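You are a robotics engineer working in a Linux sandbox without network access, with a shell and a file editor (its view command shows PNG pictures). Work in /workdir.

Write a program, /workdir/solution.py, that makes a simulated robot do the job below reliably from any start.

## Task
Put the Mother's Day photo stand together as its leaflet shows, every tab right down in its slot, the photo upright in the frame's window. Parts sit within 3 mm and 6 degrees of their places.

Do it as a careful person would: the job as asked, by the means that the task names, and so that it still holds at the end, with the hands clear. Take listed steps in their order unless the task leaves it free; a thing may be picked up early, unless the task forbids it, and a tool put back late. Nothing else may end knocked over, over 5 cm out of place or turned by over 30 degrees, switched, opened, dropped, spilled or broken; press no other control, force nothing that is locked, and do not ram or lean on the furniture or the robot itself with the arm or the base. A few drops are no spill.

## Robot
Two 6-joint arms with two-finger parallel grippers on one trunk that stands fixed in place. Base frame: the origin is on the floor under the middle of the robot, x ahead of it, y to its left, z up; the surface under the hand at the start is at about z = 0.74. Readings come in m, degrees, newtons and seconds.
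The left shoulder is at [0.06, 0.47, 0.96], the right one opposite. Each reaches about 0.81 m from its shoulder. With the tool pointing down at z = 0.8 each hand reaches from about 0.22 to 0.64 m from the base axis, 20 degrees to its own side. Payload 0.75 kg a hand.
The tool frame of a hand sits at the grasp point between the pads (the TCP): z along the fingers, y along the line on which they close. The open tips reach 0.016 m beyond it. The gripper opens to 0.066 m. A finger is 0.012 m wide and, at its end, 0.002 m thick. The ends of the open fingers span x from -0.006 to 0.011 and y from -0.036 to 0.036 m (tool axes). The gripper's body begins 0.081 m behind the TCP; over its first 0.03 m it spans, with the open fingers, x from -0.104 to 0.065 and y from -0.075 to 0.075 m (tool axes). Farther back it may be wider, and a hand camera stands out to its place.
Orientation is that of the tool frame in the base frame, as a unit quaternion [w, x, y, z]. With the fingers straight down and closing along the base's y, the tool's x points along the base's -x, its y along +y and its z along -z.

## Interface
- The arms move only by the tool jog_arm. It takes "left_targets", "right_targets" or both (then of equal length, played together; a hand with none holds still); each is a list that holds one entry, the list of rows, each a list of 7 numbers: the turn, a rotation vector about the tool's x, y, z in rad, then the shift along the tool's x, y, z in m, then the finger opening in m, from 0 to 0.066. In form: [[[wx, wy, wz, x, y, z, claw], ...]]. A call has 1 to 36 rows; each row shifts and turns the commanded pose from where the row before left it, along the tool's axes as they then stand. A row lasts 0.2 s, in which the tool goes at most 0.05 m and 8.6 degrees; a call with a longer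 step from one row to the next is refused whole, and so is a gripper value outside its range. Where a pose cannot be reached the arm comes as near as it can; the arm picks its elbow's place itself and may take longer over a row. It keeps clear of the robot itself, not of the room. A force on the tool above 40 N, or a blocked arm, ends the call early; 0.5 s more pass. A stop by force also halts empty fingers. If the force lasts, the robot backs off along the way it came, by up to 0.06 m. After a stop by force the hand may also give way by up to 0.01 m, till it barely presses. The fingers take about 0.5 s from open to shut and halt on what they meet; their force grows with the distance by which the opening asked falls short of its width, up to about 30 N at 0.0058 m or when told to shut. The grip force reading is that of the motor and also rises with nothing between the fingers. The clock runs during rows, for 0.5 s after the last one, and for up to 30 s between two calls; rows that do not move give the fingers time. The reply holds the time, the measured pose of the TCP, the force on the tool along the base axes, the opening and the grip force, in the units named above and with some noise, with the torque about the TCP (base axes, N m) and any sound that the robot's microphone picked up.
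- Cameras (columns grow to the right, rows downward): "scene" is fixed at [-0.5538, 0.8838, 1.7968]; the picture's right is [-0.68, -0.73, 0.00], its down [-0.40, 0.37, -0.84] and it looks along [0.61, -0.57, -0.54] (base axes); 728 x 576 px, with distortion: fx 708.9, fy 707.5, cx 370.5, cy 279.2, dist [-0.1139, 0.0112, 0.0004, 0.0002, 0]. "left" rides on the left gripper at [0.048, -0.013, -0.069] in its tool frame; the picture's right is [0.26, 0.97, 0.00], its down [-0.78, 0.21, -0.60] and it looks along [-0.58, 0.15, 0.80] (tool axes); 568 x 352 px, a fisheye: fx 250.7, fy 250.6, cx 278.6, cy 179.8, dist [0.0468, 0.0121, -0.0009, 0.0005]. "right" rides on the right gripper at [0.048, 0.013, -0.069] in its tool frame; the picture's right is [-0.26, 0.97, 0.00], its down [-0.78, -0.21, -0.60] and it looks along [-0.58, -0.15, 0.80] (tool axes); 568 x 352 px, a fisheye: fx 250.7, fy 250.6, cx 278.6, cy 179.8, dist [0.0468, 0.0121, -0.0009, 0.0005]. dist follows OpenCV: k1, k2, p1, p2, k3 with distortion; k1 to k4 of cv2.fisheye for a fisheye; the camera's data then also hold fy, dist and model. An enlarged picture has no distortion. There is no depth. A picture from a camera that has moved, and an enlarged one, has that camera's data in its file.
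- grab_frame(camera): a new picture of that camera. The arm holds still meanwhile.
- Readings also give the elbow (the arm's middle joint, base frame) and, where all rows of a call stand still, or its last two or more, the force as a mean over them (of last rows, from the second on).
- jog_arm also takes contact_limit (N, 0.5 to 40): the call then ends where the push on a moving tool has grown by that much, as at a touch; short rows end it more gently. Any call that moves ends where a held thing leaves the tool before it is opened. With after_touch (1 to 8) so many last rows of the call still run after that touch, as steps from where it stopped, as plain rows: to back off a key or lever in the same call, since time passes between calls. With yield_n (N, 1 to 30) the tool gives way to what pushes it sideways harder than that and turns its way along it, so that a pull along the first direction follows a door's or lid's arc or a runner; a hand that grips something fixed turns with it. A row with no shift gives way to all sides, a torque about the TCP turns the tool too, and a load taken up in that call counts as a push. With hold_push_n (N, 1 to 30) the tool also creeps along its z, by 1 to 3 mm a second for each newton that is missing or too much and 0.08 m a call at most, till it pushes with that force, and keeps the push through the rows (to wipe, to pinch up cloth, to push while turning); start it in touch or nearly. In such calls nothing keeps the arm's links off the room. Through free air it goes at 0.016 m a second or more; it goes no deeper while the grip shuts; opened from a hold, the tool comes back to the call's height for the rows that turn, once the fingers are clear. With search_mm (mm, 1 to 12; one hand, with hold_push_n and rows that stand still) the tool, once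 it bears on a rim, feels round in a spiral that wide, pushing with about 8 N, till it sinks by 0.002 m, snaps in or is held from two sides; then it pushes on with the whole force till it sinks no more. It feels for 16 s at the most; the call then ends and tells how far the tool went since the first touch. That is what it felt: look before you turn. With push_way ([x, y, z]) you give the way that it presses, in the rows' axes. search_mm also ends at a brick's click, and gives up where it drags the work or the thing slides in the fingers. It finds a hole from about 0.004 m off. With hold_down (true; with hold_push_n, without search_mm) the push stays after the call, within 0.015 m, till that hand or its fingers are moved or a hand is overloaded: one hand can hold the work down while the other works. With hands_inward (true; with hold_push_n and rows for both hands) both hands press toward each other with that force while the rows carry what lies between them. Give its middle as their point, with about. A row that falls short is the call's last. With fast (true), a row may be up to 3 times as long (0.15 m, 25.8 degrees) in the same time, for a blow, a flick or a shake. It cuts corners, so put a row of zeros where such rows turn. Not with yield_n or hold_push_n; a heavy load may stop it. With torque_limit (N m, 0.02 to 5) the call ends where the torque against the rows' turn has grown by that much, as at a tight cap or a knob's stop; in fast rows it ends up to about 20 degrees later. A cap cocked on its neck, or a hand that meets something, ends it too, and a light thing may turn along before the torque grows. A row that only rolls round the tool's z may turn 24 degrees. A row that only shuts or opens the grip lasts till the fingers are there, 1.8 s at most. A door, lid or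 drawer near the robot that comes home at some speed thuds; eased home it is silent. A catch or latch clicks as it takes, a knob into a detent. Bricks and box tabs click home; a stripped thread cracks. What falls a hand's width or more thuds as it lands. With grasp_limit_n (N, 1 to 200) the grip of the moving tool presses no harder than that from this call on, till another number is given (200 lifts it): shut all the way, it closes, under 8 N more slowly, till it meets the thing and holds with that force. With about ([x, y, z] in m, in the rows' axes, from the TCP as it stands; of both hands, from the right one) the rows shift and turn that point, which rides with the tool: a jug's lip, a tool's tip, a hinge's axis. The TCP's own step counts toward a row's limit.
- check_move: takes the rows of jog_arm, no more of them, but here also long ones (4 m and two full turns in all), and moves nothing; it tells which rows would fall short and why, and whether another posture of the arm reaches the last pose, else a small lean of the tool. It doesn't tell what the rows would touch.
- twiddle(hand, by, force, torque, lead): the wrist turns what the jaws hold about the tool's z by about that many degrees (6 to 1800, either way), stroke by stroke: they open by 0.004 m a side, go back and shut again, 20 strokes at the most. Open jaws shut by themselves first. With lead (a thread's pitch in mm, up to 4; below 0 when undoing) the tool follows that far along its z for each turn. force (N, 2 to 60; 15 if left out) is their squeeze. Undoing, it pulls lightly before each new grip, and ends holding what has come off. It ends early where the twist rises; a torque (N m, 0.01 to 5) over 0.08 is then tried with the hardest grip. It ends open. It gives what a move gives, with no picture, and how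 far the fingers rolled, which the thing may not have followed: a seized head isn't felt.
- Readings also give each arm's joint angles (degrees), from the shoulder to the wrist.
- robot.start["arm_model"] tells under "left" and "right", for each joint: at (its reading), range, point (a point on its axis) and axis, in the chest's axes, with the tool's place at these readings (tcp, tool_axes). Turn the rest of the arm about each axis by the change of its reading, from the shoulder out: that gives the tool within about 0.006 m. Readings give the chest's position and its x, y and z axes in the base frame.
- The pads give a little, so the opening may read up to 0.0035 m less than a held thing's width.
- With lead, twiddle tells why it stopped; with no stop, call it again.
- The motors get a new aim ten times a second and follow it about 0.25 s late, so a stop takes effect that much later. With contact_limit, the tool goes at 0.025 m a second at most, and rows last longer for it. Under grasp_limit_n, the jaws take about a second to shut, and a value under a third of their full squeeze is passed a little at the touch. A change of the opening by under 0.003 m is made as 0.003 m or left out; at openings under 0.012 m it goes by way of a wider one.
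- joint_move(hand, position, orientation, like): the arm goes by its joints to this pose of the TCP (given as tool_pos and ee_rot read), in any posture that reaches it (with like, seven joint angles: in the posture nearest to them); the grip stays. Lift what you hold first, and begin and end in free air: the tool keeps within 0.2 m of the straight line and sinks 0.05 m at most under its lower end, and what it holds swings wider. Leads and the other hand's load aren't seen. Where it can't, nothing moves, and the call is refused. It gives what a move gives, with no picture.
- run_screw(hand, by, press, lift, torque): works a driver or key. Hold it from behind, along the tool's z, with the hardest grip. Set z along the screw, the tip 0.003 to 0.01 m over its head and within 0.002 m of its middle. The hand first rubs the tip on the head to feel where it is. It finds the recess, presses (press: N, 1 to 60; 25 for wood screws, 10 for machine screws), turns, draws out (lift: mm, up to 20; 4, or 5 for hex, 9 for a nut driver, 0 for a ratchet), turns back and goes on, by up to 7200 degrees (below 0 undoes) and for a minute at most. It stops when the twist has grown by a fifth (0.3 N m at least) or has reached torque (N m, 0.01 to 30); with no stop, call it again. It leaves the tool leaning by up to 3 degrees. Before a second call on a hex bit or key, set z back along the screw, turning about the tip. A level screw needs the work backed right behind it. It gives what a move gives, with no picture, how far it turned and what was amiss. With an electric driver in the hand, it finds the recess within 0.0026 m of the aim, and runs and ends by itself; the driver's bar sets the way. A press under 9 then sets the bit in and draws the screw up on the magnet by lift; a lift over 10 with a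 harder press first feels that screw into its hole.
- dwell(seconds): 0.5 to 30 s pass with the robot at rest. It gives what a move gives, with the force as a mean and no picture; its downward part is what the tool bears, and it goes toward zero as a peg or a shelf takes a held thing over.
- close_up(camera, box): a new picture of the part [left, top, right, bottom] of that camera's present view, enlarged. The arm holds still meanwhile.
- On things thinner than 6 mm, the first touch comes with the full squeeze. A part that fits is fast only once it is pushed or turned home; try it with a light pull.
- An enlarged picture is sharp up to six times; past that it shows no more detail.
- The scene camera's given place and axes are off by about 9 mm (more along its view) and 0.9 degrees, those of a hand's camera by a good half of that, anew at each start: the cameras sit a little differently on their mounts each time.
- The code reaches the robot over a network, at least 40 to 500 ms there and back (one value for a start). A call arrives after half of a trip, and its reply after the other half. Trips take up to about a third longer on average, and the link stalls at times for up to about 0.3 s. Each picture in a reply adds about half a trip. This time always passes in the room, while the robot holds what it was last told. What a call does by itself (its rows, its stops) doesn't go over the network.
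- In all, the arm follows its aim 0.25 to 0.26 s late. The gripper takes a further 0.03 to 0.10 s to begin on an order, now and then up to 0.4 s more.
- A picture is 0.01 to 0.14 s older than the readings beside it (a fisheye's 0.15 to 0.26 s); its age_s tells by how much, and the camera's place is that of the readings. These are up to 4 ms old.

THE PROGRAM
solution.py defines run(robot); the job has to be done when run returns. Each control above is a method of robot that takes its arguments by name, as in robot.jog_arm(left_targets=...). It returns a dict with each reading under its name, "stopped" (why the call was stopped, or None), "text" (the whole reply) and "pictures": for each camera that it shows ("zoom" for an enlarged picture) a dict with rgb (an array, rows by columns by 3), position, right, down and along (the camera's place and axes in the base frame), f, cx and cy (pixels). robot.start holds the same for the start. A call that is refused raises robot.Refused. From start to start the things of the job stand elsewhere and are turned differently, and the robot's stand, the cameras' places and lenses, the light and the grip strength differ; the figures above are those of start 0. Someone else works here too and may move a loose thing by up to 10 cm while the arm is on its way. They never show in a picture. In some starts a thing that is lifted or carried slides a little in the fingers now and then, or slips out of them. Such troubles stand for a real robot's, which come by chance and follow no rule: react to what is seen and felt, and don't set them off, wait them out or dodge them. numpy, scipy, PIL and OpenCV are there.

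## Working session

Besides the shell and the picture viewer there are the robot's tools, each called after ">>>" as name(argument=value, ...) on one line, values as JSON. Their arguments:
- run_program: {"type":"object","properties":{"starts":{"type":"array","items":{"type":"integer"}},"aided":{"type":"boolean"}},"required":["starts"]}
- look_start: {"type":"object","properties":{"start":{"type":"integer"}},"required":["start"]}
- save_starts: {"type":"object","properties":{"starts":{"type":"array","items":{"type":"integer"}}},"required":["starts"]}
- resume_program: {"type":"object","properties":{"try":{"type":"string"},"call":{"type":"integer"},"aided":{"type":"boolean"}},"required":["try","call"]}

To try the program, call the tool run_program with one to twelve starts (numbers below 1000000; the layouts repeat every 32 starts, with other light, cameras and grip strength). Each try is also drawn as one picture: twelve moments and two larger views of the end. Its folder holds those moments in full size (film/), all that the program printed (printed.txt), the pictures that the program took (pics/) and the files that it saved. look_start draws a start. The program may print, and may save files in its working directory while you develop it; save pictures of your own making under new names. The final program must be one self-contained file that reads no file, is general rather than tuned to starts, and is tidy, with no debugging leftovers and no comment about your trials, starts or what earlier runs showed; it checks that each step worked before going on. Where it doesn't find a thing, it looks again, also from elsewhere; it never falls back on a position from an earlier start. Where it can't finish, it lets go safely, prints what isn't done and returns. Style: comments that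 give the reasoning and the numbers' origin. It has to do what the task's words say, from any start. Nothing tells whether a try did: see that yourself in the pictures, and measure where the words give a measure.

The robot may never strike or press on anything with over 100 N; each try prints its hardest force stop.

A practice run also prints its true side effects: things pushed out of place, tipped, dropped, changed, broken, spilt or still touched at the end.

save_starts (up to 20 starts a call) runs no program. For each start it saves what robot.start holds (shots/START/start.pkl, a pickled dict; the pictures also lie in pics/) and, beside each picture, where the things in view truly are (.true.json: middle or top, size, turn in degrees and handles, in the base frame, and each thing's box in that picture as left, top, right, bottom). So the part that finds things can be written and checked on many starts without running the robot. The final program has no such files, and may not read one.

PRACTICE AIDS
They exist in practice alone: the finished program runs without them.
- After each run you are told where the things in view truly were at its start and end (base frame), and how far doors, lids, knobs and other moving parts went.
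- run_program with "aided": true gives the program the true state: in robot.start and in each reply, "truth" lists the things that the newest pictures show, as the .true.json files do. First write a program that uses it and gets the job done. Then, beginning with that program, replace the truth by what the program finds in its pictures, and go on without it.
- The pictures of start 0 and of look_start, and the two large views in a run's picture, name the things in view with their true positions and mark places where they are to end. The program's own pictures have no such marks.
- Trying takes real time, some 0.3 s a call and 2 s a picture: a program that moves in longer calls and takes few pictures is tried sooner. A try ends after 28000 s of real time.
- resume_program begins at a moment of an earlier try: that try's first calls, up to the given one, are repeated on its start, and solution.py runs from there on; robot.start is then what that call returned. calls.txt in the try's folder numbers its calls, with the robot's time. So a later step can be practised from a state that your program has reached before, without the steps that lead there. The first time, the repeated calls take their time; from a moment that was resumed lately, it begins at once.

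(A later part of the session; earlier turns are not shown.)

```bash
cd /workdir && wc -l src/*.py
```

```text
    18 src/e1.py
    24 src/e2.py
    18 src/e3.py
    32 src/e4.py
    22 src/e5.py
    25 src/e6.py
    65 src/exp2.py
    20 src/exp_lib.py
    24 src/kin0.py
    86 src/p0_head.py
   171 src/p1_shapes.py
   231 src/p2_kit.py
   445 src/p3_vision.py
   332 src/p4_arm.py
   136 src/p5_plan.py
   271 src/p6_bench.py
   406 src/p7_job.py
    23 src/x1.py
    21 src/x2.py
    23 src/x3.py
    42 src/x4.py
     6 src/x5.py
    68 src/z_dev.py
  2509 total
```

```bash
cd /workdir && cat src/p7_job.py
```

```text
# ---------------------------------------------------------------- the job

class Carry:
    """Does one leg of a plan."""

    def __init__(self, bench, part, leg):
        self.bench, self.part, self.kind, self.leg = bench, part, part.kind, leg
        self.arm, self.watcher = leg.arm, bench.other(leg.arm)
        self.source = part.socket or Socket(MAT, part.pose)
        self.head_for(leg.socket, leg.end)

    def head_for(self, socket, station):
        self.socket, self.station, self.turn = socket, station, station.turn @ inv(self.leg.start.turn)
        self.depth, self.watching = min(self.kind.carry, socket.depth), False

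    def do(self):
        self.approach()
        try:
            self.grasp()
            self.arm.glide(shift(Z * self.kind.rise) @ self.arm.tool, step=0.004)
            self.check_hold()
            self.put()
        except Trouble:
            note('BACK OUT', __import__('sys').exc_info()[1])  #D
            for grip in self.kind.grips:  # so that the next plan differs
                grip.cost += 2 * (grip.tool[:3, 2] @ self.leg.grip.tool[:3, 2] > np.cos(10 * DEG))
            self.back_out()
            raise

    def approach(self):
        bench, part, arm, start = self.bench, self.part, self.arm, self.leg.start
        bench.park(self.watcher)
        if clearance(arm.bodies(opening=WIDE_OPEN)[:4], bench.obstacles(arm)) < 5 * MM:
            bench.park(arm)
        for opening in WIDE_OPEN, start.opening:  # the fingers go by whole mm, and small changes are left out
            arm.drive.set_fingers(opening, 1)
        bench.go_to(arm, shift(start.away) @ part.pose @ start.turn @ self.leg.grip.tool)
        seen = bench.measure(part, [bench.look(arm)], spread(1.5, 0.3) if part.socket else level_spread(3, 2))
        # From here the fingers hide much of it, so the doubt is acted on only once.
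        part.doubted, part.socket = seen is False and not part.doubted, None
        if part.doubted:
            raise Trouble(f'the {part.name} is not where it was')

    def descend(self):
        part, arm, start, grip = self.part, self.arm, self.leg.start, self.leg.grip
        for share in (0.7, 0.4, 0):  # each stage teaches the drive its lags for the next
            arm.glide(shift(start.away * share) @ part.pose @ start.turn @ grip.tool)
        note('pick', step_of(inv(part.pose @ start.turn @ grip.tool) @ arm.tool) / UNITS)  #D

    def grasp(self):
        part, arm, start, grip = self.part, self.arm, self.leg.start, self.leg.grip
        part.visited.append(self.source)
        self.descend()
        self.shut()
        # The pads centre and square the part; only its turn and shift along them stay.
        tip = start.turn @ grip.tool @ shift(FINGERTIP)
        off = step_of(inv(arm.tool @ shift(FINGERTIP)) @ part.pose @ tip) * (0, 1, 0, 1, 0, 1)
        arm.held, arm.hold = part, shift(FINGERTIP) @ motion(off) @ inv(tip)

    def shut(self):
        drive, grip = self.arm.drive, self.leg.grip
        if grip.light:
            drive.pinch(grip.shut)
        else:
            drive.set_fingers(grip.shut)
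            self.check_hold()
        note('shut', drive.width / MM, grip.width / MM, drive.squeeze, drive.reply['stopped'] or '')  #D

    def holding(self):
        """Empty fingers either meet, or get to the opening asked and press on nothing. A light grip is lost in the
        motor's friction, though, so then the hand's own camera has to tell."""
        drive, grip = self.arm.drive, self.leg.grip
        if grip.light:
            return self.bench.sees_rose(self.arm)
        return drive.squeeze > 1.2 and max(grip.width - 6 * MM, 0.5 * MM) < drive.width < grip.width + 2.5 * MM

    def check_hold(self):
        if not self.holding():
            raise Trouble(f'the {self.part.name} is not between the fingers')

    def aim(self, sunk, aside=0.0, lean=0.0):
        """The tool's pose that has the part so deep in the socket."""
        return shift(-X * aside) @ self.socket.pose(sunk) @ pose(rot(X * lean)) @ self.turn @ inv(self.arm.hold)

    def miss(self):
        """The part's turn and shift from where it is about to go in."""
        if self.arm.held:
            self.part.put(self.arm.tool @ self.arm.hold)
        return step_of(inv(self.socket.pose()) @ self.part.pose @ inv(self.turn))

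    def sunk(self):
        return -self.miss()[5]

    def views(self):
        """The watcher's views of the part's lower end and of the socket, from two sides."""
        bench, part, arm, mouth, views = self.bench, self.part, self.arm, self.socket.pose(), []
        self.miss()
        end = part.shape.dots[part.shape.dots[:, 2] < 0.012]
        end = end[::len(end) // 20 + 1]
        shown = np.r_[apply(part.pose, part.shape.corners.clip(None, (1, 1, 0.075))),
                      mouth[:3, 3] + np.r_[np.eye(3), -np.eye(3)] * 0.025]
        for _ in range(2):
            if views or not self.watching:
                last = self.aim(self.depth)
                ahead = [body for tool in (shift(self.station.away) @ last, last) for body in arm.bodies(arm.reach(tool))]
                bench.watch(self.watcher, [apply(part.pose, end), apply(mouth, end * (1, 1, 0))], ahead, views)
                self.watching = True
            views.append(bench.look(self.watcher, shown))
        note('views', *[((view.pose - mouth)[:3, 3] / MM).round() for view in views])  #D
        return views

    def sight(self):
        """Measures the part against what it goes into, and tells whether both were seen."""
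        bench, part, arm, host = self.bench, self.part, self.arm, self.socket.host
        views, landmarks = self.views(), BOARD if host is MAT else [host]
        if host is not MAT:
            bench.measure(bench.base, views, level_spread(1.5, 3))
        if host not in (MAT, bench.base):
            bench.measure(host, views, spread(1, 0.4))
        # A low view shows little of the board and may be some mm off, so each is made true right at the socket.
        seen = all([bench.find_camera(view, landmarks, spread(0.03, 2)) for view in views])
        close = [View(view.pictures[1:], view.pose, view.robot_parts) for view in views]
        for view in close:
            bench.find_camera(view, landmarks, spread(0.03, 0.3))
        if arm.held:
            sway = 1.5 if self.kind.round else 0.5  # flat faces square a part in the pads
            doubt = spread(np.array([sway, 3, sway]), np.array([2, 0.7, 2]))
            found = any(bench.measure(part, close, doubt * wider, arm.tool @ shift(FINGERTIP)) for wider in (1, 8))
            arm.hold = inv(arm.tool) @ part.pose
        else:
            found = bench.measure(part, close, IN_SOCKET)
        note('seen', seen, found, self.miss() / UNITS)  #D
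        return seen and found

    def sink(self, depth, stride=0.0035):
        """Lowers the part stride by stride, as long as it follows. The soft joints then press with no more than
        1 to 2 N for each mm of the stride."""
        while (sunk := self.sunk()) < depth:
            # Pushing it sideways would only drag the base.
            by = self.socket.pose()[:3, :3] @ [*self.miss()[3:5], -min(sunk + stride, depth + 0.004)]
            aim = shift(by) @ self.aim(0)
            self.arm.glide(aim, step=max(stride / 12, 0.0015), touching=True)
            note('  sink', self.miss() / UNITS, self.arm.drive.force)  #D
            if self.sunk() < sunk + MM and self.kind is PLANTER:
                # Its foot is a step narrower; rubbed round, it drops off that step.
                rounds = [shift([*way, 0]) @ aim for radius in (1, 2) for way in circle(radius * MM, 7)]
                self.arm.drive.follow(self.arm.reach(np.array(rounds + [aim])), None)
                note('  rub', self.miss() / UNITS, self.arm.drive.force)  #D
            if self.sunk() < sunk + MM:
                return False
        return True

    def peck(self):
        """Tries the socket once. The hand lands some 0.6 mm off, anew each time, and a slot has 0.2 mm of play, so
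        this takes a few goes."""
        # A wide tab goes in by one corner first, which then turns the rest into line.
        arm, lean = self.arm, 1.2 * DEG * (self.kind in (FRAME, PHOTO, CREST))
        arm.glide(self.aim(-0.004, lean=lean), step=0.002)
        near = self.miss()  #D
        arm.glide(self.aim(0.003, lean=lean), step=0.0015, touching=True)
        note('near', near[3:] / MM, 'peck', self.miss() / UNITS, arm.drive.force)  #D
        inside = self.sunk() > 0.5 * MM and self.sink(0.004)
        if inside and self.kind.round:
            # It may have given way in the fingers instead. A stem that stands on the rim is 1.2 mm off or more.
            inside = self.sight() and self.sunk() > 0.002 and norm(
                apply(self.part.pose, Z * self.sunk()) - self.socket.pose()[:3, 3]) < 0.9 * MM
            note('check', inside, (apply(self.part.pose, Z * self.sunk()) - self.socket.pose()[:3, 3]) / MM)  #D
        if not inside:
            arm.glide(shift(Z * (0.004 + max(self.sunk(), 0))) @ arm.tool, self.aim(-0.010), step=0.004)
        return inside

    def put(self):
        part, arm = self.part, self.arm
        self.bench.go_to(arm, self.aim(-0.025, 2 * self.kind.aside))
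        arm.glide(self.aim(-0.012, self.kind.aside / 2), step=0.004)
        part.visited.append(self.socket)
        if self.depth:
            self.insert()
        else:
            arm.glide(self.aim(-0.004), step=0.002)
            arm.glide(self.aim(0), step=0.002, touching=True)
        self.release()
        part.put(self.socket.seat @ self.turn)
        part.settle()  # for now, so that it goes along if the base is seen to have slid
        seen = False
        try:
            seen = self.depth and self.sight()
            part.settle()
        finally:
            part.socket = part.socket if seen else None

    def insert(self):
        for attempt in range(30):
            self.check_hold()
            if (attempt % 2 == 0 or self.kind.round) and not any(self.sight() for _ in range(3)):
                raise Trouble(f'the {self.part.name} or its place is not to be seen')
            if self.peck():
                self.sink(self.depth - MM, 0.1)
                note('IN', self.part.name, attempt + 1)  #D
                return
        raise Trouble(f'the {self.part.name} does not go in')

    def release(self):
        arm = self.arm
        arm.drive.relax()
        arm.drive.set_fingers(self.station.opening)
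        arm.held = None
        arm.glide(shift(self.station.away) @ arm.tool, step=0.004)

    def back_out(self):
        """After trouble: puts the part back if it is still in the fingers, and gets the open hand clear."""
        arm = self.arm
        if not (arm.held and self.holding()):
            self.miss()
            self.station = self.leg.start
            return self.release()
        try:
            if norm(self.miss()[3:5]) < 0.03 and self.sunk() > -0.02:
                arm.glide(shift(Z * (0.025 + self.sunk())) @ arm.tool, step=0.004)
            self.bench.park(self.watcher)
            self.head_for(self.source, self.leg.start)
            self.put()
        finally:
            if arm.held:
                self.set_down()

    def set_down(self):
        """The last resort: lowers the part till it all but touches whatever is under it, and lets go."""
        arm, obstacles = self.arm, self.bench.obstacles(self.arm)
        postures = arm.true.joints(line(arm.tool, shift(-Z * 0.4) @ arm.tool, step=0.003))
        path = itertools.takewhile(lambda joints: leeway(joints) > 0 and clearance(arm.loaded(joints), obstacles) > 0,
                                   postures)
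        with contextlib.suppress(Trouble):
            arm.drive.follow([arm.joints, *path], None)
        self.miss()
        self.release()


class Slide(Carry):
    """A leg on which the part stays on the table."""

    def ends(self):
        return [at @ station.turn @ self.leg.grip.tool
                for at, station in ((self.part.pose, self.leg.start), (self.socket.seat, self.leg.end))]

    def do(self):
        self.leg.start.opening = self.leg.end.opening = self.leg.grip.width + 5 * MM
        self.approach()
        try:
            self.descend()
            if self.kind not in BY_THE_STEM:
                self.shut()
            self.arm.glide(self.ends()[1], step=0.003, touching=True)
            self.part.put(self.socket.seat)
        finally:
            self.release()


class Job(Bench):
    """Chooses the moves and puts them in order."""

    def plan(self, part):
        obstacles = self.things(part)
        return Plan(part, stops_for(part, self.parts, obstacles), self.arms, obstacles)

    def plan_ahead(self, part, wait=False, kind=None):
        """A plan for a part whose turn is still to come. Either it is set aside now, or it is left to `wait` till
        the parts before it stand, which may then be some mm off."""
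        turn, twins = self.parts.index(part), kit()
        for index, (twin, real) in enumerate(zip(twins, self.parts)):
            twin.put(twin.home.seat if 0 < index < turn else real.pose)
            twin.known = index != turn and (real.known or index < turn)
        later = BOARD + self.room + [twin for twin in twins if twin.known]
        off = [Body(twin.name, twin.shape, spot(6, y, 0) @ twin.pose) for twin in twins[1:turn] for y in (-6, 6)]
        first = later + off if wait else self.things(part)
        twins[turn].kind = kind or part.kind
        return Plan(twins[turn], stops_for(part, twins, first + later), self.arms, first, later, direct=wait)

    def slide(self, part, kind, goal, obstacles):
        """A way to slide the part to a pose with the grips of this kind, or None."""
        for leg in Plan(Part(part.name, kind, Socket(MAT, goal), Socket(MAT, part.pose)), [], self.arms, obstacles).legs:
            move = Slide(self, part, leg)
            path = leg.arm.true.joints(line(*move.ends(), step=0.004))
            if leeway(path).min() > 0 and np.abs(np.diff(path, axis=0)).max(initial=0) < 20 * DEG and all(
                    clearance(leg.arm.bodies(joints, leg.grip.width + 5 * MM), obstacles, MM) > 0 for joints in path):
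                return move
        return None

    def nudge(self, part, planner):
        """A way to slide and turn a rose that can't be gripped as it lies, or None. Small moves are tried first."""
        start, obstacles, best = part.pose, self.things(part), (np.inf, None)
        bloom = shift(apply(start, Z * (part.shape.high[2] - 0.009)))

        def room(at):
            return clearance([Body(part.name, part.shape, shift(Z * 2 * MM) @ at)], obstacles, 0)

        for size in np.linspace(0.3, 1, 80) if part.kind in BY_THE_STEM else ():
            step = self.random.uniform(-size, size, 6) * (0, 0, 80 * DEG, 0.06, 0.06, 0)
            step[3:] *= np.sign(step[3:] @ rot(step[:3] / 2) @ start[:3, 2])  # open fingers can't pull on the stem
            way = [bloom @ motion(step * share) @ inv(bloom) @ start for share in np.linspace(0, 1, 9)]
            if best[0] > 2 + 6 * size and min(map(room, way)) > room(start) - MM:
                part.put(way[-1])
                cost = planner(part).cost
                part.put(start)
                if cost < best[0] and (move := self.slide(part, BY_THE_STEM[part.kind], way[-1], obstacles)):
                    best = cost, move
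                    note('NUDGE', part.name, cost, step / UNITS, move.arm.side, move.ends()[0][2, :3])  #D
        return best[1]

    def next_move(self, part, planner):
        plan = planner(part)
        note('PLAN', part.name, plan.cost, [(leg.arm.side, leg.grip.width, leg.grip.tool[:3, 2]) for leg in plan.legs])  #D
        if plan.legs:
            return Carry(self, part, plan.legs[0])
        if part.kind is STRUT and norm(self.base.pose[:2, 3]) < 0.015:  # its slot is the farthest
            return self.draw_base()
        return self.nudge(part, planner)

    def cornered(self, part):
        """Whether a loose part had better be moved into the open now, before the stand is in the way."""
        if not part.known or part.socket or part.tries > 3 or part.home in part.visited:
            return False
        waiting = self.plan_ahead(part, wait=True).cost
        return waiting > 3 and self.plan_ahead(part).cost + 0.5 <= waiting

    def choose(self, part, twin):
        """Of two like parts that lie loose, the one that is easier to get at goes first."""
        cost, poses = self.plan(part).cost, (part.pose, twin.pose)
        for order in poses[::-1], poses:
            part.put(order[0])
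            twin.put(order[1])
            if order is poses or self.plan(part).cost < cost - 2:
                return

    def draw_base(self):
        """A way to slide the base 3 cm toward the right shoulder, by the rim of the planter's pocket, or None."""
        base = self.base
        others = [body for body in self.things(base) if body.high[2] > (MAT_TOP + 1) * MM]
        toward = unit((self.arms[1].true.shoulder[:3, 3] - base.middle) * (1, 1, 0)) * 0.03
        goal = max((shift(rot(Z * angle * DEG) @ toward) @ base.pose for angle in (0, -20, 20, 40)),
                   key=lambda at: clearance([Body('base', base.shape, at)], others))
        floor = Body('floor', base.shape, shift(-Z * POCKET * MM) @ base.pose)
        return self.slide(base, BASE_RIM, goal, others + [floor])

    def unfinished(self):
        return [part for part in self.parts[1:] if part.socket is not part.home]

    def advance(self):
        """Makes one move, with the first part that isn't home unless a later one has to be set aside."""
        first, *later = self.unfinished()
        for twin in later:
            if twin.kind is first.kind and all(part.known and not part.visited for part in (first, twin)):
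                self.choose(first, twin)
        part = next(filter(self.cornered, later), first)
        part.tries += 1
        note('ADVANCE', part.name, 'ASIDE' * (part is not first))  #D
        if not part.socket:
            self.locate(part)
        if part.socket is not part.home:
            move = self.next_move(part, self.plan if part is first else self.plan_ahead)
            if not move:
                raise Trouble(f'no grip was found that brings the {part.name} to its place')
            move.do()
            if move.part is self.base:
                self.inspect()

    def assemble(self):
        self.find_room()
        for _ in range(2):
            if missing := [part for part in self.parts if not part.known]:
                self.find(missing, self.survey())
        failures = 0
        for _ in range(60):  # about three times the moves that it takes
            checkpoint(self)  #D
            try:
                if failures:
                    self.inspect()
                self.advance()
                if not self.unfinished():
                    self.inspect()
                failures = 0
            except Trouble:
                note('TROUBLE', __import__('sys').exc_info()[1])  #D
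                failures += 1
                if failures == 8:
                    raise
            if not self.unfinished():
                return
        raise Trouble('the parts do not stay in their places')


def run(robot):
    job = Job(robot)
    try:
        job.assemble()
    except (Trouble, robot.Refused) as trouble:
        print(f'Stopped, because {trouble}.')
    for arm in job.arms:
        try:
            job.park(arm)
        except (Trouble, robot.Refused) as trouble:
            print(f'Not drawn back, because {trouble}.')
    left = [part.name for part in job.unfinished()]
    print(f"Not in place: {', '.join(left)}." if left else 'The photo stand is put together.')
```

```bash
cd /workdir && cat src/p0_head.py src/p2_kit.py
```

```text
"""Puts the Mother's Day photo stand together."""
import contextlib
import functools
import itertools

import cv2
import numpy as np
from scipy.optimize import least_squares
from scipy.spatial import ConvexHull
from scipy.spatial.transform import Rotation

MM = 1e-3
DEG = np.pi / 180
X, Y, Z = np.eye(3)


class Trouble(Exception):
    """A step did not go as it should."""


# ---------------------------------------------------------------- poses

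def pose(turn=None, at=(0, 0, 0)):
    """A 4x4 pose from a rotation matrix and a position."""
    out = np.eye(4)
    if turn is not None:
        out[:3, :3] = turn
    out[:3, 3] = at
    return out


def shift(by):
    return pose(None, by)


def rot(vector):
    """The rotation matrix of a rotation vector."""
    return cv2.Rodrigues(np.asarray(vector, float))[0]


def rotvec(turn):
    return Rotation.from_matrix(turn[:3, :3]).as_rotvec()


def motion(step):
    """The pose of a step: a rotation vector, then a shift."""
    return pose(rot(step[:3]), step[3:])


def motions(steps):
    """The same for many steps."""
    out = np.tile(np.eye(4), (len(steps), 1, 1))
    out[:, :3, :3], out[:, :3, 3] = Rotation.from_rotvec(steps[:, :3]).as_matrix(), steps[:, 3:]
    return out


def step_of(frame):
    return np.r_[rotvec(frame), frame[:3, 3]]


def inv(frame):
    return pose(frame[:3, :3].T, -frame[:3, :3].T @ frame[:3, 3])


def apply(frame, points):
    return np.asarray(points) @ frame[:3, :3].T + frame[:3, 3]


def norm(vectors):
    return np.linalg.norm(vectors, axis=-1)


def unit(vectors):
    return vectors / (norm(vectors)[..., None] + 1e-12)


def spread(degrees, mm):
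    """The covariance of a step with these standard deviations."""
    return np.diag(np.r_[np.ones(3) * degrees * DEG, np.ones(3) * mm * MM] ** 2)


def adjoint(frame):
    """Takes a small step given in the frame's axes to the axes that the frame is given in."""
    turn = frame[:3, :3]
    return np.block([[turn, np.zeros((3, 3))], [np.cross(frame[:3, 3], turn.T).T, turn]])



# ---------------------------------------------------------------- the kit
# All sizes are the kit's own, in mm, measured in close-ups. The board's frame has its origin on the floor
# under the middle of the slotted base, x toward the leaflet and z up.

TABLE_TOP, MAT_TOP, RACK_TOP = 740, 749, 763
TAB, POCKET = 13, 6.5  # the depth of the slots, and of the pocket for the planter

# Middle and size, along x and y.
SLOTS = {
    'strut': (34, 55, 22.45, 7.2), 'frame': (8, 55, 10.95, 60.45), 'dress': (22, -60, 7.15, 26.45),
    'left': (-35, 93, 6.45, 16.45), 'middle': (-35, 56, 6.45, 16.45), 'right': (-35, 19, 6.45, 16.45),
    'planter': (-31, -87, 24.45, 54.45)}
RACKS = [(-5, -265, 30, 200), (70, -335, 60, 34), (85, -235, 34, 80), (85, 265, 34, 150), (0, 265, 30, 110),
         (-85, 265, 30, 120)]


def slab(x, y, depth, width, zs, colour=None):
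    return block(span(x, depth), span(y, width), zs, colour)


def spot(x, y, z):
    return shift(np.array([x, y, z]) * MM)


BOARD = [Body(name, shape, np.eye(4)) for name, shape in [
    ('mat', Shape(slab(-40, 0, 340, 760, (MAT_TOP - 0.02, MAT_TOP), 'mat'),
                  slab(-40, 0, 340, 760, (TABLE_TOP, MAT_TOP - 0.02), 'card'), pitch=5)),
    ('rack', Shape(slab(-90, -265, 26, 160, (MAT_TOP, 767), 'wood'), pitch=2.5)),
    *[('rack', Shape(slab(*plan, (MAT_TOP, RACK_TOP), 'wood'), pitch=2.5)) for plan in RACKS]]]
MAT = BOARD[0]
ROOM = [Body('table', Shape(block((-250, 590), (-640, 610), (710, TABLE_TOP), 'table'), pitch=500), np.eye(4)),
        Body('wall', Shape(block((-900, 590), (-740, -640), (0, 2000), 'unknown'), pitch=500, margin=10),
             np.eye(4))]

# An A3 sheet that leans on its stand; the origin is the middle of its lower edge.
LEAFLET = Shape(Solid([(x, y, z) for y in (-210, 210) for x, z in ((0, 0), (135, 265), (137, 265), (2, 0))], 'paper'),
                Solid([(x, y, z) for y in (-205, 205) for x, z in ((3, 0), (137, 260), (193, 0))], 'unknown'),
                pitch=8, margin=6)


def tab(thickness, width, height, colour):
    """A tab with its end at z = 0. Its corners are cut off by 1.5 mm, but nothing leads it in across its thickness."""
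    return plate(thickness, mirrored([(width / 2 - 1.5, 0), (width / 2, 1.5), (width / 2, height)]), colour)


def cutout(thickness, colour, *outlines, shoulder=TAB):
    """Flat convex pieces, with z counted from the shoulder above the tab."""
    return [plate(thickness, [(y, z + shoulder) for y, z in outline], colour) for outline in outlines]


def both_sides(outline):
    return [[(side * y, z) for y, z in outline] for side in (1, -1)]


class Grip:
    """The tool's pose in a part's frame, the part's width there, the opening to ask for, and how much worse than
    the best grip it is. A `light` one asks for no less than that width."""

    def __init__(self, tool, width, shut, cost):
        self.tool, self.width, self.shut, self.cost, self.light = tool, width, shut, cost, shut >= width


def grips(point, line, width, past, cost=0.0, shut=0.0):
    """The grips that close on a point along a line, the tips `past` mm beyond it, from all sides round that line."""
    found = []
    for angle, side in itertools.product(np.arange(-180, 180, 7.5), (1, -1)):
        along = rot(line * angle * DEG) @ unit(line * line[2] - Z)
        turn = np.c_[np.cross(side * line, along), side * line, along]
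        tool = pose(turn, (np.array(point) + along * past) * MM) @ shift(-FINGERTIP)
        found.append(Grip(tool, width * MM, shut * MM, cost + (angle / 100) ** 2))
    return found


class Kind:
    """A kind of part. Its frame has z up, as it stands at last, and the origin at the end that goes in first.

    carry: how far in the hand has to lead it, if less than all the way; turns: how many turns about z leave it
    the same; aside: how far before its place it is brought down; rests: how it lies on a table, if not on
    either face, as a turn in degrees and the origin's height."""

    def __init__(self, solids, holds=(), carry=TAB, turns=1, aside=0, rests=()):
        self.shape, self.carry, self.aside = Shape(*solids), carry * MM, aside * MM
        self.rise = self.carry + 0.025  # how far it goes straight up or down at its places
        self.turns = np.array([pose(rot(Z * 2 * np.pi * i / turns)) for i in range(turns)])
        self.round = turns > 2
        flat = Y if self.shape.high[0] < self.shape.high[1] else X
        rests = rests or [(flat * angle, self.shape.high[:2].min() / MM) for angle in (90, -90)]
        self.rests = [pose(rot(turn * DEG), Z * height * MM) for turn, height in rests]
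        self.middle = (self.shape.low + self.shape.high) / 2
        self.grips = sum(holds, [])[::min(turns, 2)]  # half a turn of the part does for half a turn of the hand


def rose(stem, colour, rest, slants=()):
    """It is taken by the bloom, since on the thin stem the fingers would come with their full squeeze. The petals
    stand out to 20.3 mm and give by 2 mm a newton, so an opening of 19 mm holds some 30 times its weight."""
    holds = [grips((0, 0, stem + 11), Y, 18, past, cost, 19) for past, cost in ((4, 0), (2, 2))]
    holds += [grips((0, 0, stem + 10.5), rot(X * slant * DEG) @ Y, 19, 3, 3 + abs(slant) / 20, 19) for slant in slants]
    kind = Kind([lathe([(1.1, 0), (2, 2), (2, stem)], 'green', 10),
                 lathe([(2, stem), (9.1, stem + 4.3)], 'green'),
                 lathe([(8.2, stem + 4.3), (9.4, stem + 16), (3.5, stem + 18)], colour)],
                holds, carry=14, turns=24, rests=[rest])
    marks = kind.shape.marks
    kind.shape.marks = marks[marks[:, 0, 2] < (stem + 15.5) * MM]  # the petals' rim is too wavy to go by
    return kind


FINGERTIP = np.array([2.5, 0, 16]) * MM  # the middle of the fingers' ends, in the tool's frame

BASE = Kind(
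    [slab(0, 0, 110, 250, (19.98, 20), 'mint'), slab(0, 0, 110, 250, (0, 19.98), 'flutes'),
     *[slab(*plan, (20 - (POCKET if name == 'planter' else TAB), 20)) for name, plan in SLOTS.items()]])
BASE_RIM = Kind(  # the strip in front of the planter's pocket
    [slab(-49.1, -87, 11.8, 54, (20 - POCKET, 20), 'mint')], [grips((-49.1, -87, 18), X, 11.8, 1)], carry=0)
STRUT = Kind(
    [Solid([(x, y, z) for y in span(0, 6.7) for x, z in outline], 'card') for outline in (
        mirrored([(9.5, 0), (11, 1.5), (11, TAB)]), [(-20, TAB), (18, TAB), (18, 19), (-12, 98), (-20, 98)])],
    [grips((-5, 0, 48), Y, 6.7, 5), grips((-12, 0, 75), Y, 6.7, 5, 0.4), grips((-15, 0, 89), Y, 6.7, 4, 0.7)])
FRAME = Kind(
    [tab(10.5, 60, TAB, 'teal'), slab(0, 0, 10.5, 113, (TAB, TAB + 150), 'teal'),
     slab(-2.75, 0, 9, 68.5, (TAB + 23, TAB + 127)), slab(0, 0, 3.5, 80.7, (TAB + 14, TAB + 150))],
    [grips((0, y, TAB + 138), X, 10.5, 6, abs(y) / 30) for y in (0, -25, 25)], aside=10)
PHOTO = Kind(
    [tab(2.4, 80, 122, 'paper'), slab(-1.2, 0, 0.04, 73.2, (5, 117), 'unknown')],
    [grips((0, y, 108), X, 2.4, 6, abs(y) / 30) for y in (0, -25, 25)], carry=92)
CREST = Kind(
    [tab(3.05, 80, 11, 'card'), slab(0, 0, 10.5, 90, (11, 18), 'teal'),
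     *cutout(6, 'red', *both_sides([(0, 7), (4.5, 7), *(circle(12, 24) + (11, 30))]), shoulder=11)],
    [grips((0, 0, 35), X, 6, 6), *[grips((0, y, 42), X, 6, 5, 0.6) for y in (15, -15)]], carry=11)
DRESS = Kind(
    [tab(6.7, 26, TAB, 'navy'), lathe([(3, TAB + 158), (3, TAB + 166), (1.8, TAB + 168)], 'wood', 12),
     *cutout(6.7, 'navy', *map(mirrored, (
         [(23, 0), (23, 5), (6.5, 12)], [(6.5, 12), (6.5, 44)],
         [(33.4, 44), (33.3, 57), (31.3, 72), (27, 85), (20.5, 97.5), (12.7, 109)],
         [(12.7, 109), (13.2, 116)], [(13.2, 116), (16.7, 129), (17.7, 136)],
         [(17.7, 136), (22.2, 143), (15, 147.5), (7.3, 150)], [(7.3, 150), (7.3, 158)]))),
     *[slab(-4.8, 0, 3, width, span(TAB + z, 3.6), 'unknown') for width, z in ((60, 49), (24, 109))]],  # pearls
    [grips((0, 0, TAB + 75), X, 6.7, 6), grips((0, 0, TAB + 130), X, 6.7, 6, 0.6)])
HAT = Kind(
    [lathe([(21.5, 0), (21.5, 1.1), (11, 2.2)], 'straw', 32), lathe([(11, 2.2), (11, 6.2)], 'pink'),
     lathe([(10.6, 6.2), (10.2, 13), (7.8, 15.8)], 'straw')],
    [grips((0, 0, 11), Y, 21, 3.5, shut=16)], carry=10, turns=24, rests=[(0 * Y, 0)])  # about 13 N
LETTER_M = Kind(
    [tab(6, 16, TAB, 'gold'),
     *cutout(6, 'gold', mirrored([(16, 0), (16, 4)]), *both_sides([(9, 4), (16, 4), (16, 32), (9, 32)]),
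             *both_sides([(0, 8.5), (9, 21), (9, 32), (8, 32), (0, 19.5)]))],
    [grips((0, 0, TAB + 20), Y, 32, 5), grips((0, 0, TAB + 27), Y, 32, 4, 0.3), grips((0, 0, TAB + 16), X, 6, 4, 0.2)])
LETTER_O = Kind(
    [tab(6, 16, TAB, 'gold'), *cutout(6, 'gold', mirrored([(16, 0), (16, 4)]), circle(15.25, 32) + (0, 17)),
     *cutout(7, None, circle(1, 24) * (7.5, 8.5) + (0, 17))],
    [*[grips((0, 0, TAB + 17), rot(X * lean * DEG) @ Y, 30.5, 5) for lean in (0, -15, 15)],
     grips((0, 0, TAB + 29), X, 6, 5, 0.2)])
PLANTER = Kind(
    [slab(0, 0, 22.9, 52.9, (0, 1.5), 'box'), slab(0, 0, 24, 54, (1.5, 18), 'box'),
     slab(0, 0, 24, 54, (18, 23), 'pink'), slab(0, 0, 24, 54, (23, 27.98), 'box'),
     slab(0, 0, 24, 54, (27.98, 28), 'soil'), *[lathe([(2.3, 8), (2.3, 28)], None, 12, 0, y) for y in (-17, 0, 17)]],
    [grips((0, 0, 21), X, 24, 5, shut=19), grips((0, 0, 20), Y, 54, 5, 0.3, shut=49.5)],  # about 20 N
    carry=POCKET, turns=2, rests=[(0 * Y, 0), (90 * Y, 12)])
ROSES = (34, 'pink', (86 * Y, 6.5)), (56, 'red', (83 * Y, 1.5))
SHORT_ROSE, TALL_ROSE = (rose(*sizes) for sizes in ROSES)
# A bloom is nearly a ball, so it can be gripped aslant, too. That will do to fetch a rose out of a corner.
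ASLANT = {kind: rose(*sizes, slants=(-45, -22, 22, 45)) for kind, sizes in zip((SHORT_ROSE, TALL_ROSE), ROSES)}
# The roses again, with places for fingers that stay open on both sides of the stem.
BY_THE_STEM = {kind: Kind(kind.shape.solids, [grips((0, 0, z), Y, 4, 2.5) for z in places], carry=0, turns=24)
               for kind, places in ((SHORT_ROSE, (24, 10)), (TALL_ROSE, (46, 30)))}


class Socket:
    """A place for a part: its pose in the host's frame when it is about to go in, and how far down it then goes."""

    def __init__(self, host, at, depth=0):
        self.host, self.at, self.depth = host, at, depth * MM

    def pose(self, sunk=0.0):
        return self.host.pose @ shift(-Z * min(sunk, self.depth)) @ self.at

    @property
    def seat(self):
        return self.pose(self.depth)


class Part(Body):
    """A part of the kit. `home` is the socket that it belongs in, `visited` are all that it may be in, and `socket`
    is the one that it has been seen in. Unless it is `known`, its pose means nothing."""

    def __init__(self, name, kind, home, start=None):
        super().__init__(name, kind.shape, start.seat if start else np.eye(4))
        self.kind, self.home, self.socket, self.known = kind, home, start, bool(start)
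        self.visited, self.doubted, self.tries = [start] if start else [], False, 0

    @property
    def middle(self):
        return apply(self.pose, self.kind.middle)

    def settle(self):
        """Notes which socket the part is in, by the task's own measure less a little for that of the cameras."""
        offs = [(socket, inv(socket.seat) @ self.pose) for socket in self.visited if socket.depth]
        self.socket = next((socket for socket, off in offs
                            if norm(off[:3, 3]) < 2.5 * MM and off[2, 2] > np.cos(5.5 * DEG)), None)


def slot(base, name, yaw=0):
    return Socket(base, spot(*SLOTS[name][:2], 20) @ pose(rot(Z * yaw * DEG)), POCKET if name == 'planter' else TAB)


def rack(x, y, depth=TAB):
    return Socket(MAT, spot(x, y, RACK_TOP), depth)


def kit():
    """The parts in the leaflet's order. Those that come in a rack stand there as they will in the stand."""
    base = Part('base', BASE, None, Socket(MAT, spot(0, 0, MAT_TOP)))
    frame = Part('frame', FRAME, slot(base, 'frame'), rack(85, 265))
    dress = Part('dress form', DRESS, slot(base, 'dress'), rack(85, -235))
    planter = Part('planter', PLANTER, slot(base, 'planter'))
    return [base,
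            Part('strut', STRUT, slot(base, 'strut'), rack(70, -335)),
            frame,
            Part('photo', PHOTO, Socket(frame, spot(0, 0, TAB + 150), 136), rack(0, 265, 14)),
            Part('heart crest', CREST, Socket(frame, spot(0, 0, TAB + 150), 11), rack(-85, 265, 11)),
            dress,
            Part('hat', HAT, Socket(dress, spot(0, 0, TAB + 168), 10)),
            # The O goes first: there is no room for fingers round it between the two Ms.
            Part('letter O', LETTER_O, slot(base, 'middle'), rack(-5, -330)),
            Part('left letter M', LETTER_M, slot(base, 'left'), rack(-5, -265)),
            Part('right letter M', LETTER_M, slot(base, 'right'), rack(-5, -200)),
            planter,
            Part('first short rose', SHORT_ROSE, Socket(planter, spot(0, 17, 28), 20)),
            Part('second short rose', SHORT_ROSE, Socket(planter, spot(0, -17, 28), 20)),
            Part('tall rose', TALL_ROSE, Socket(planter, spot(0, 0, 28), 20))]
```

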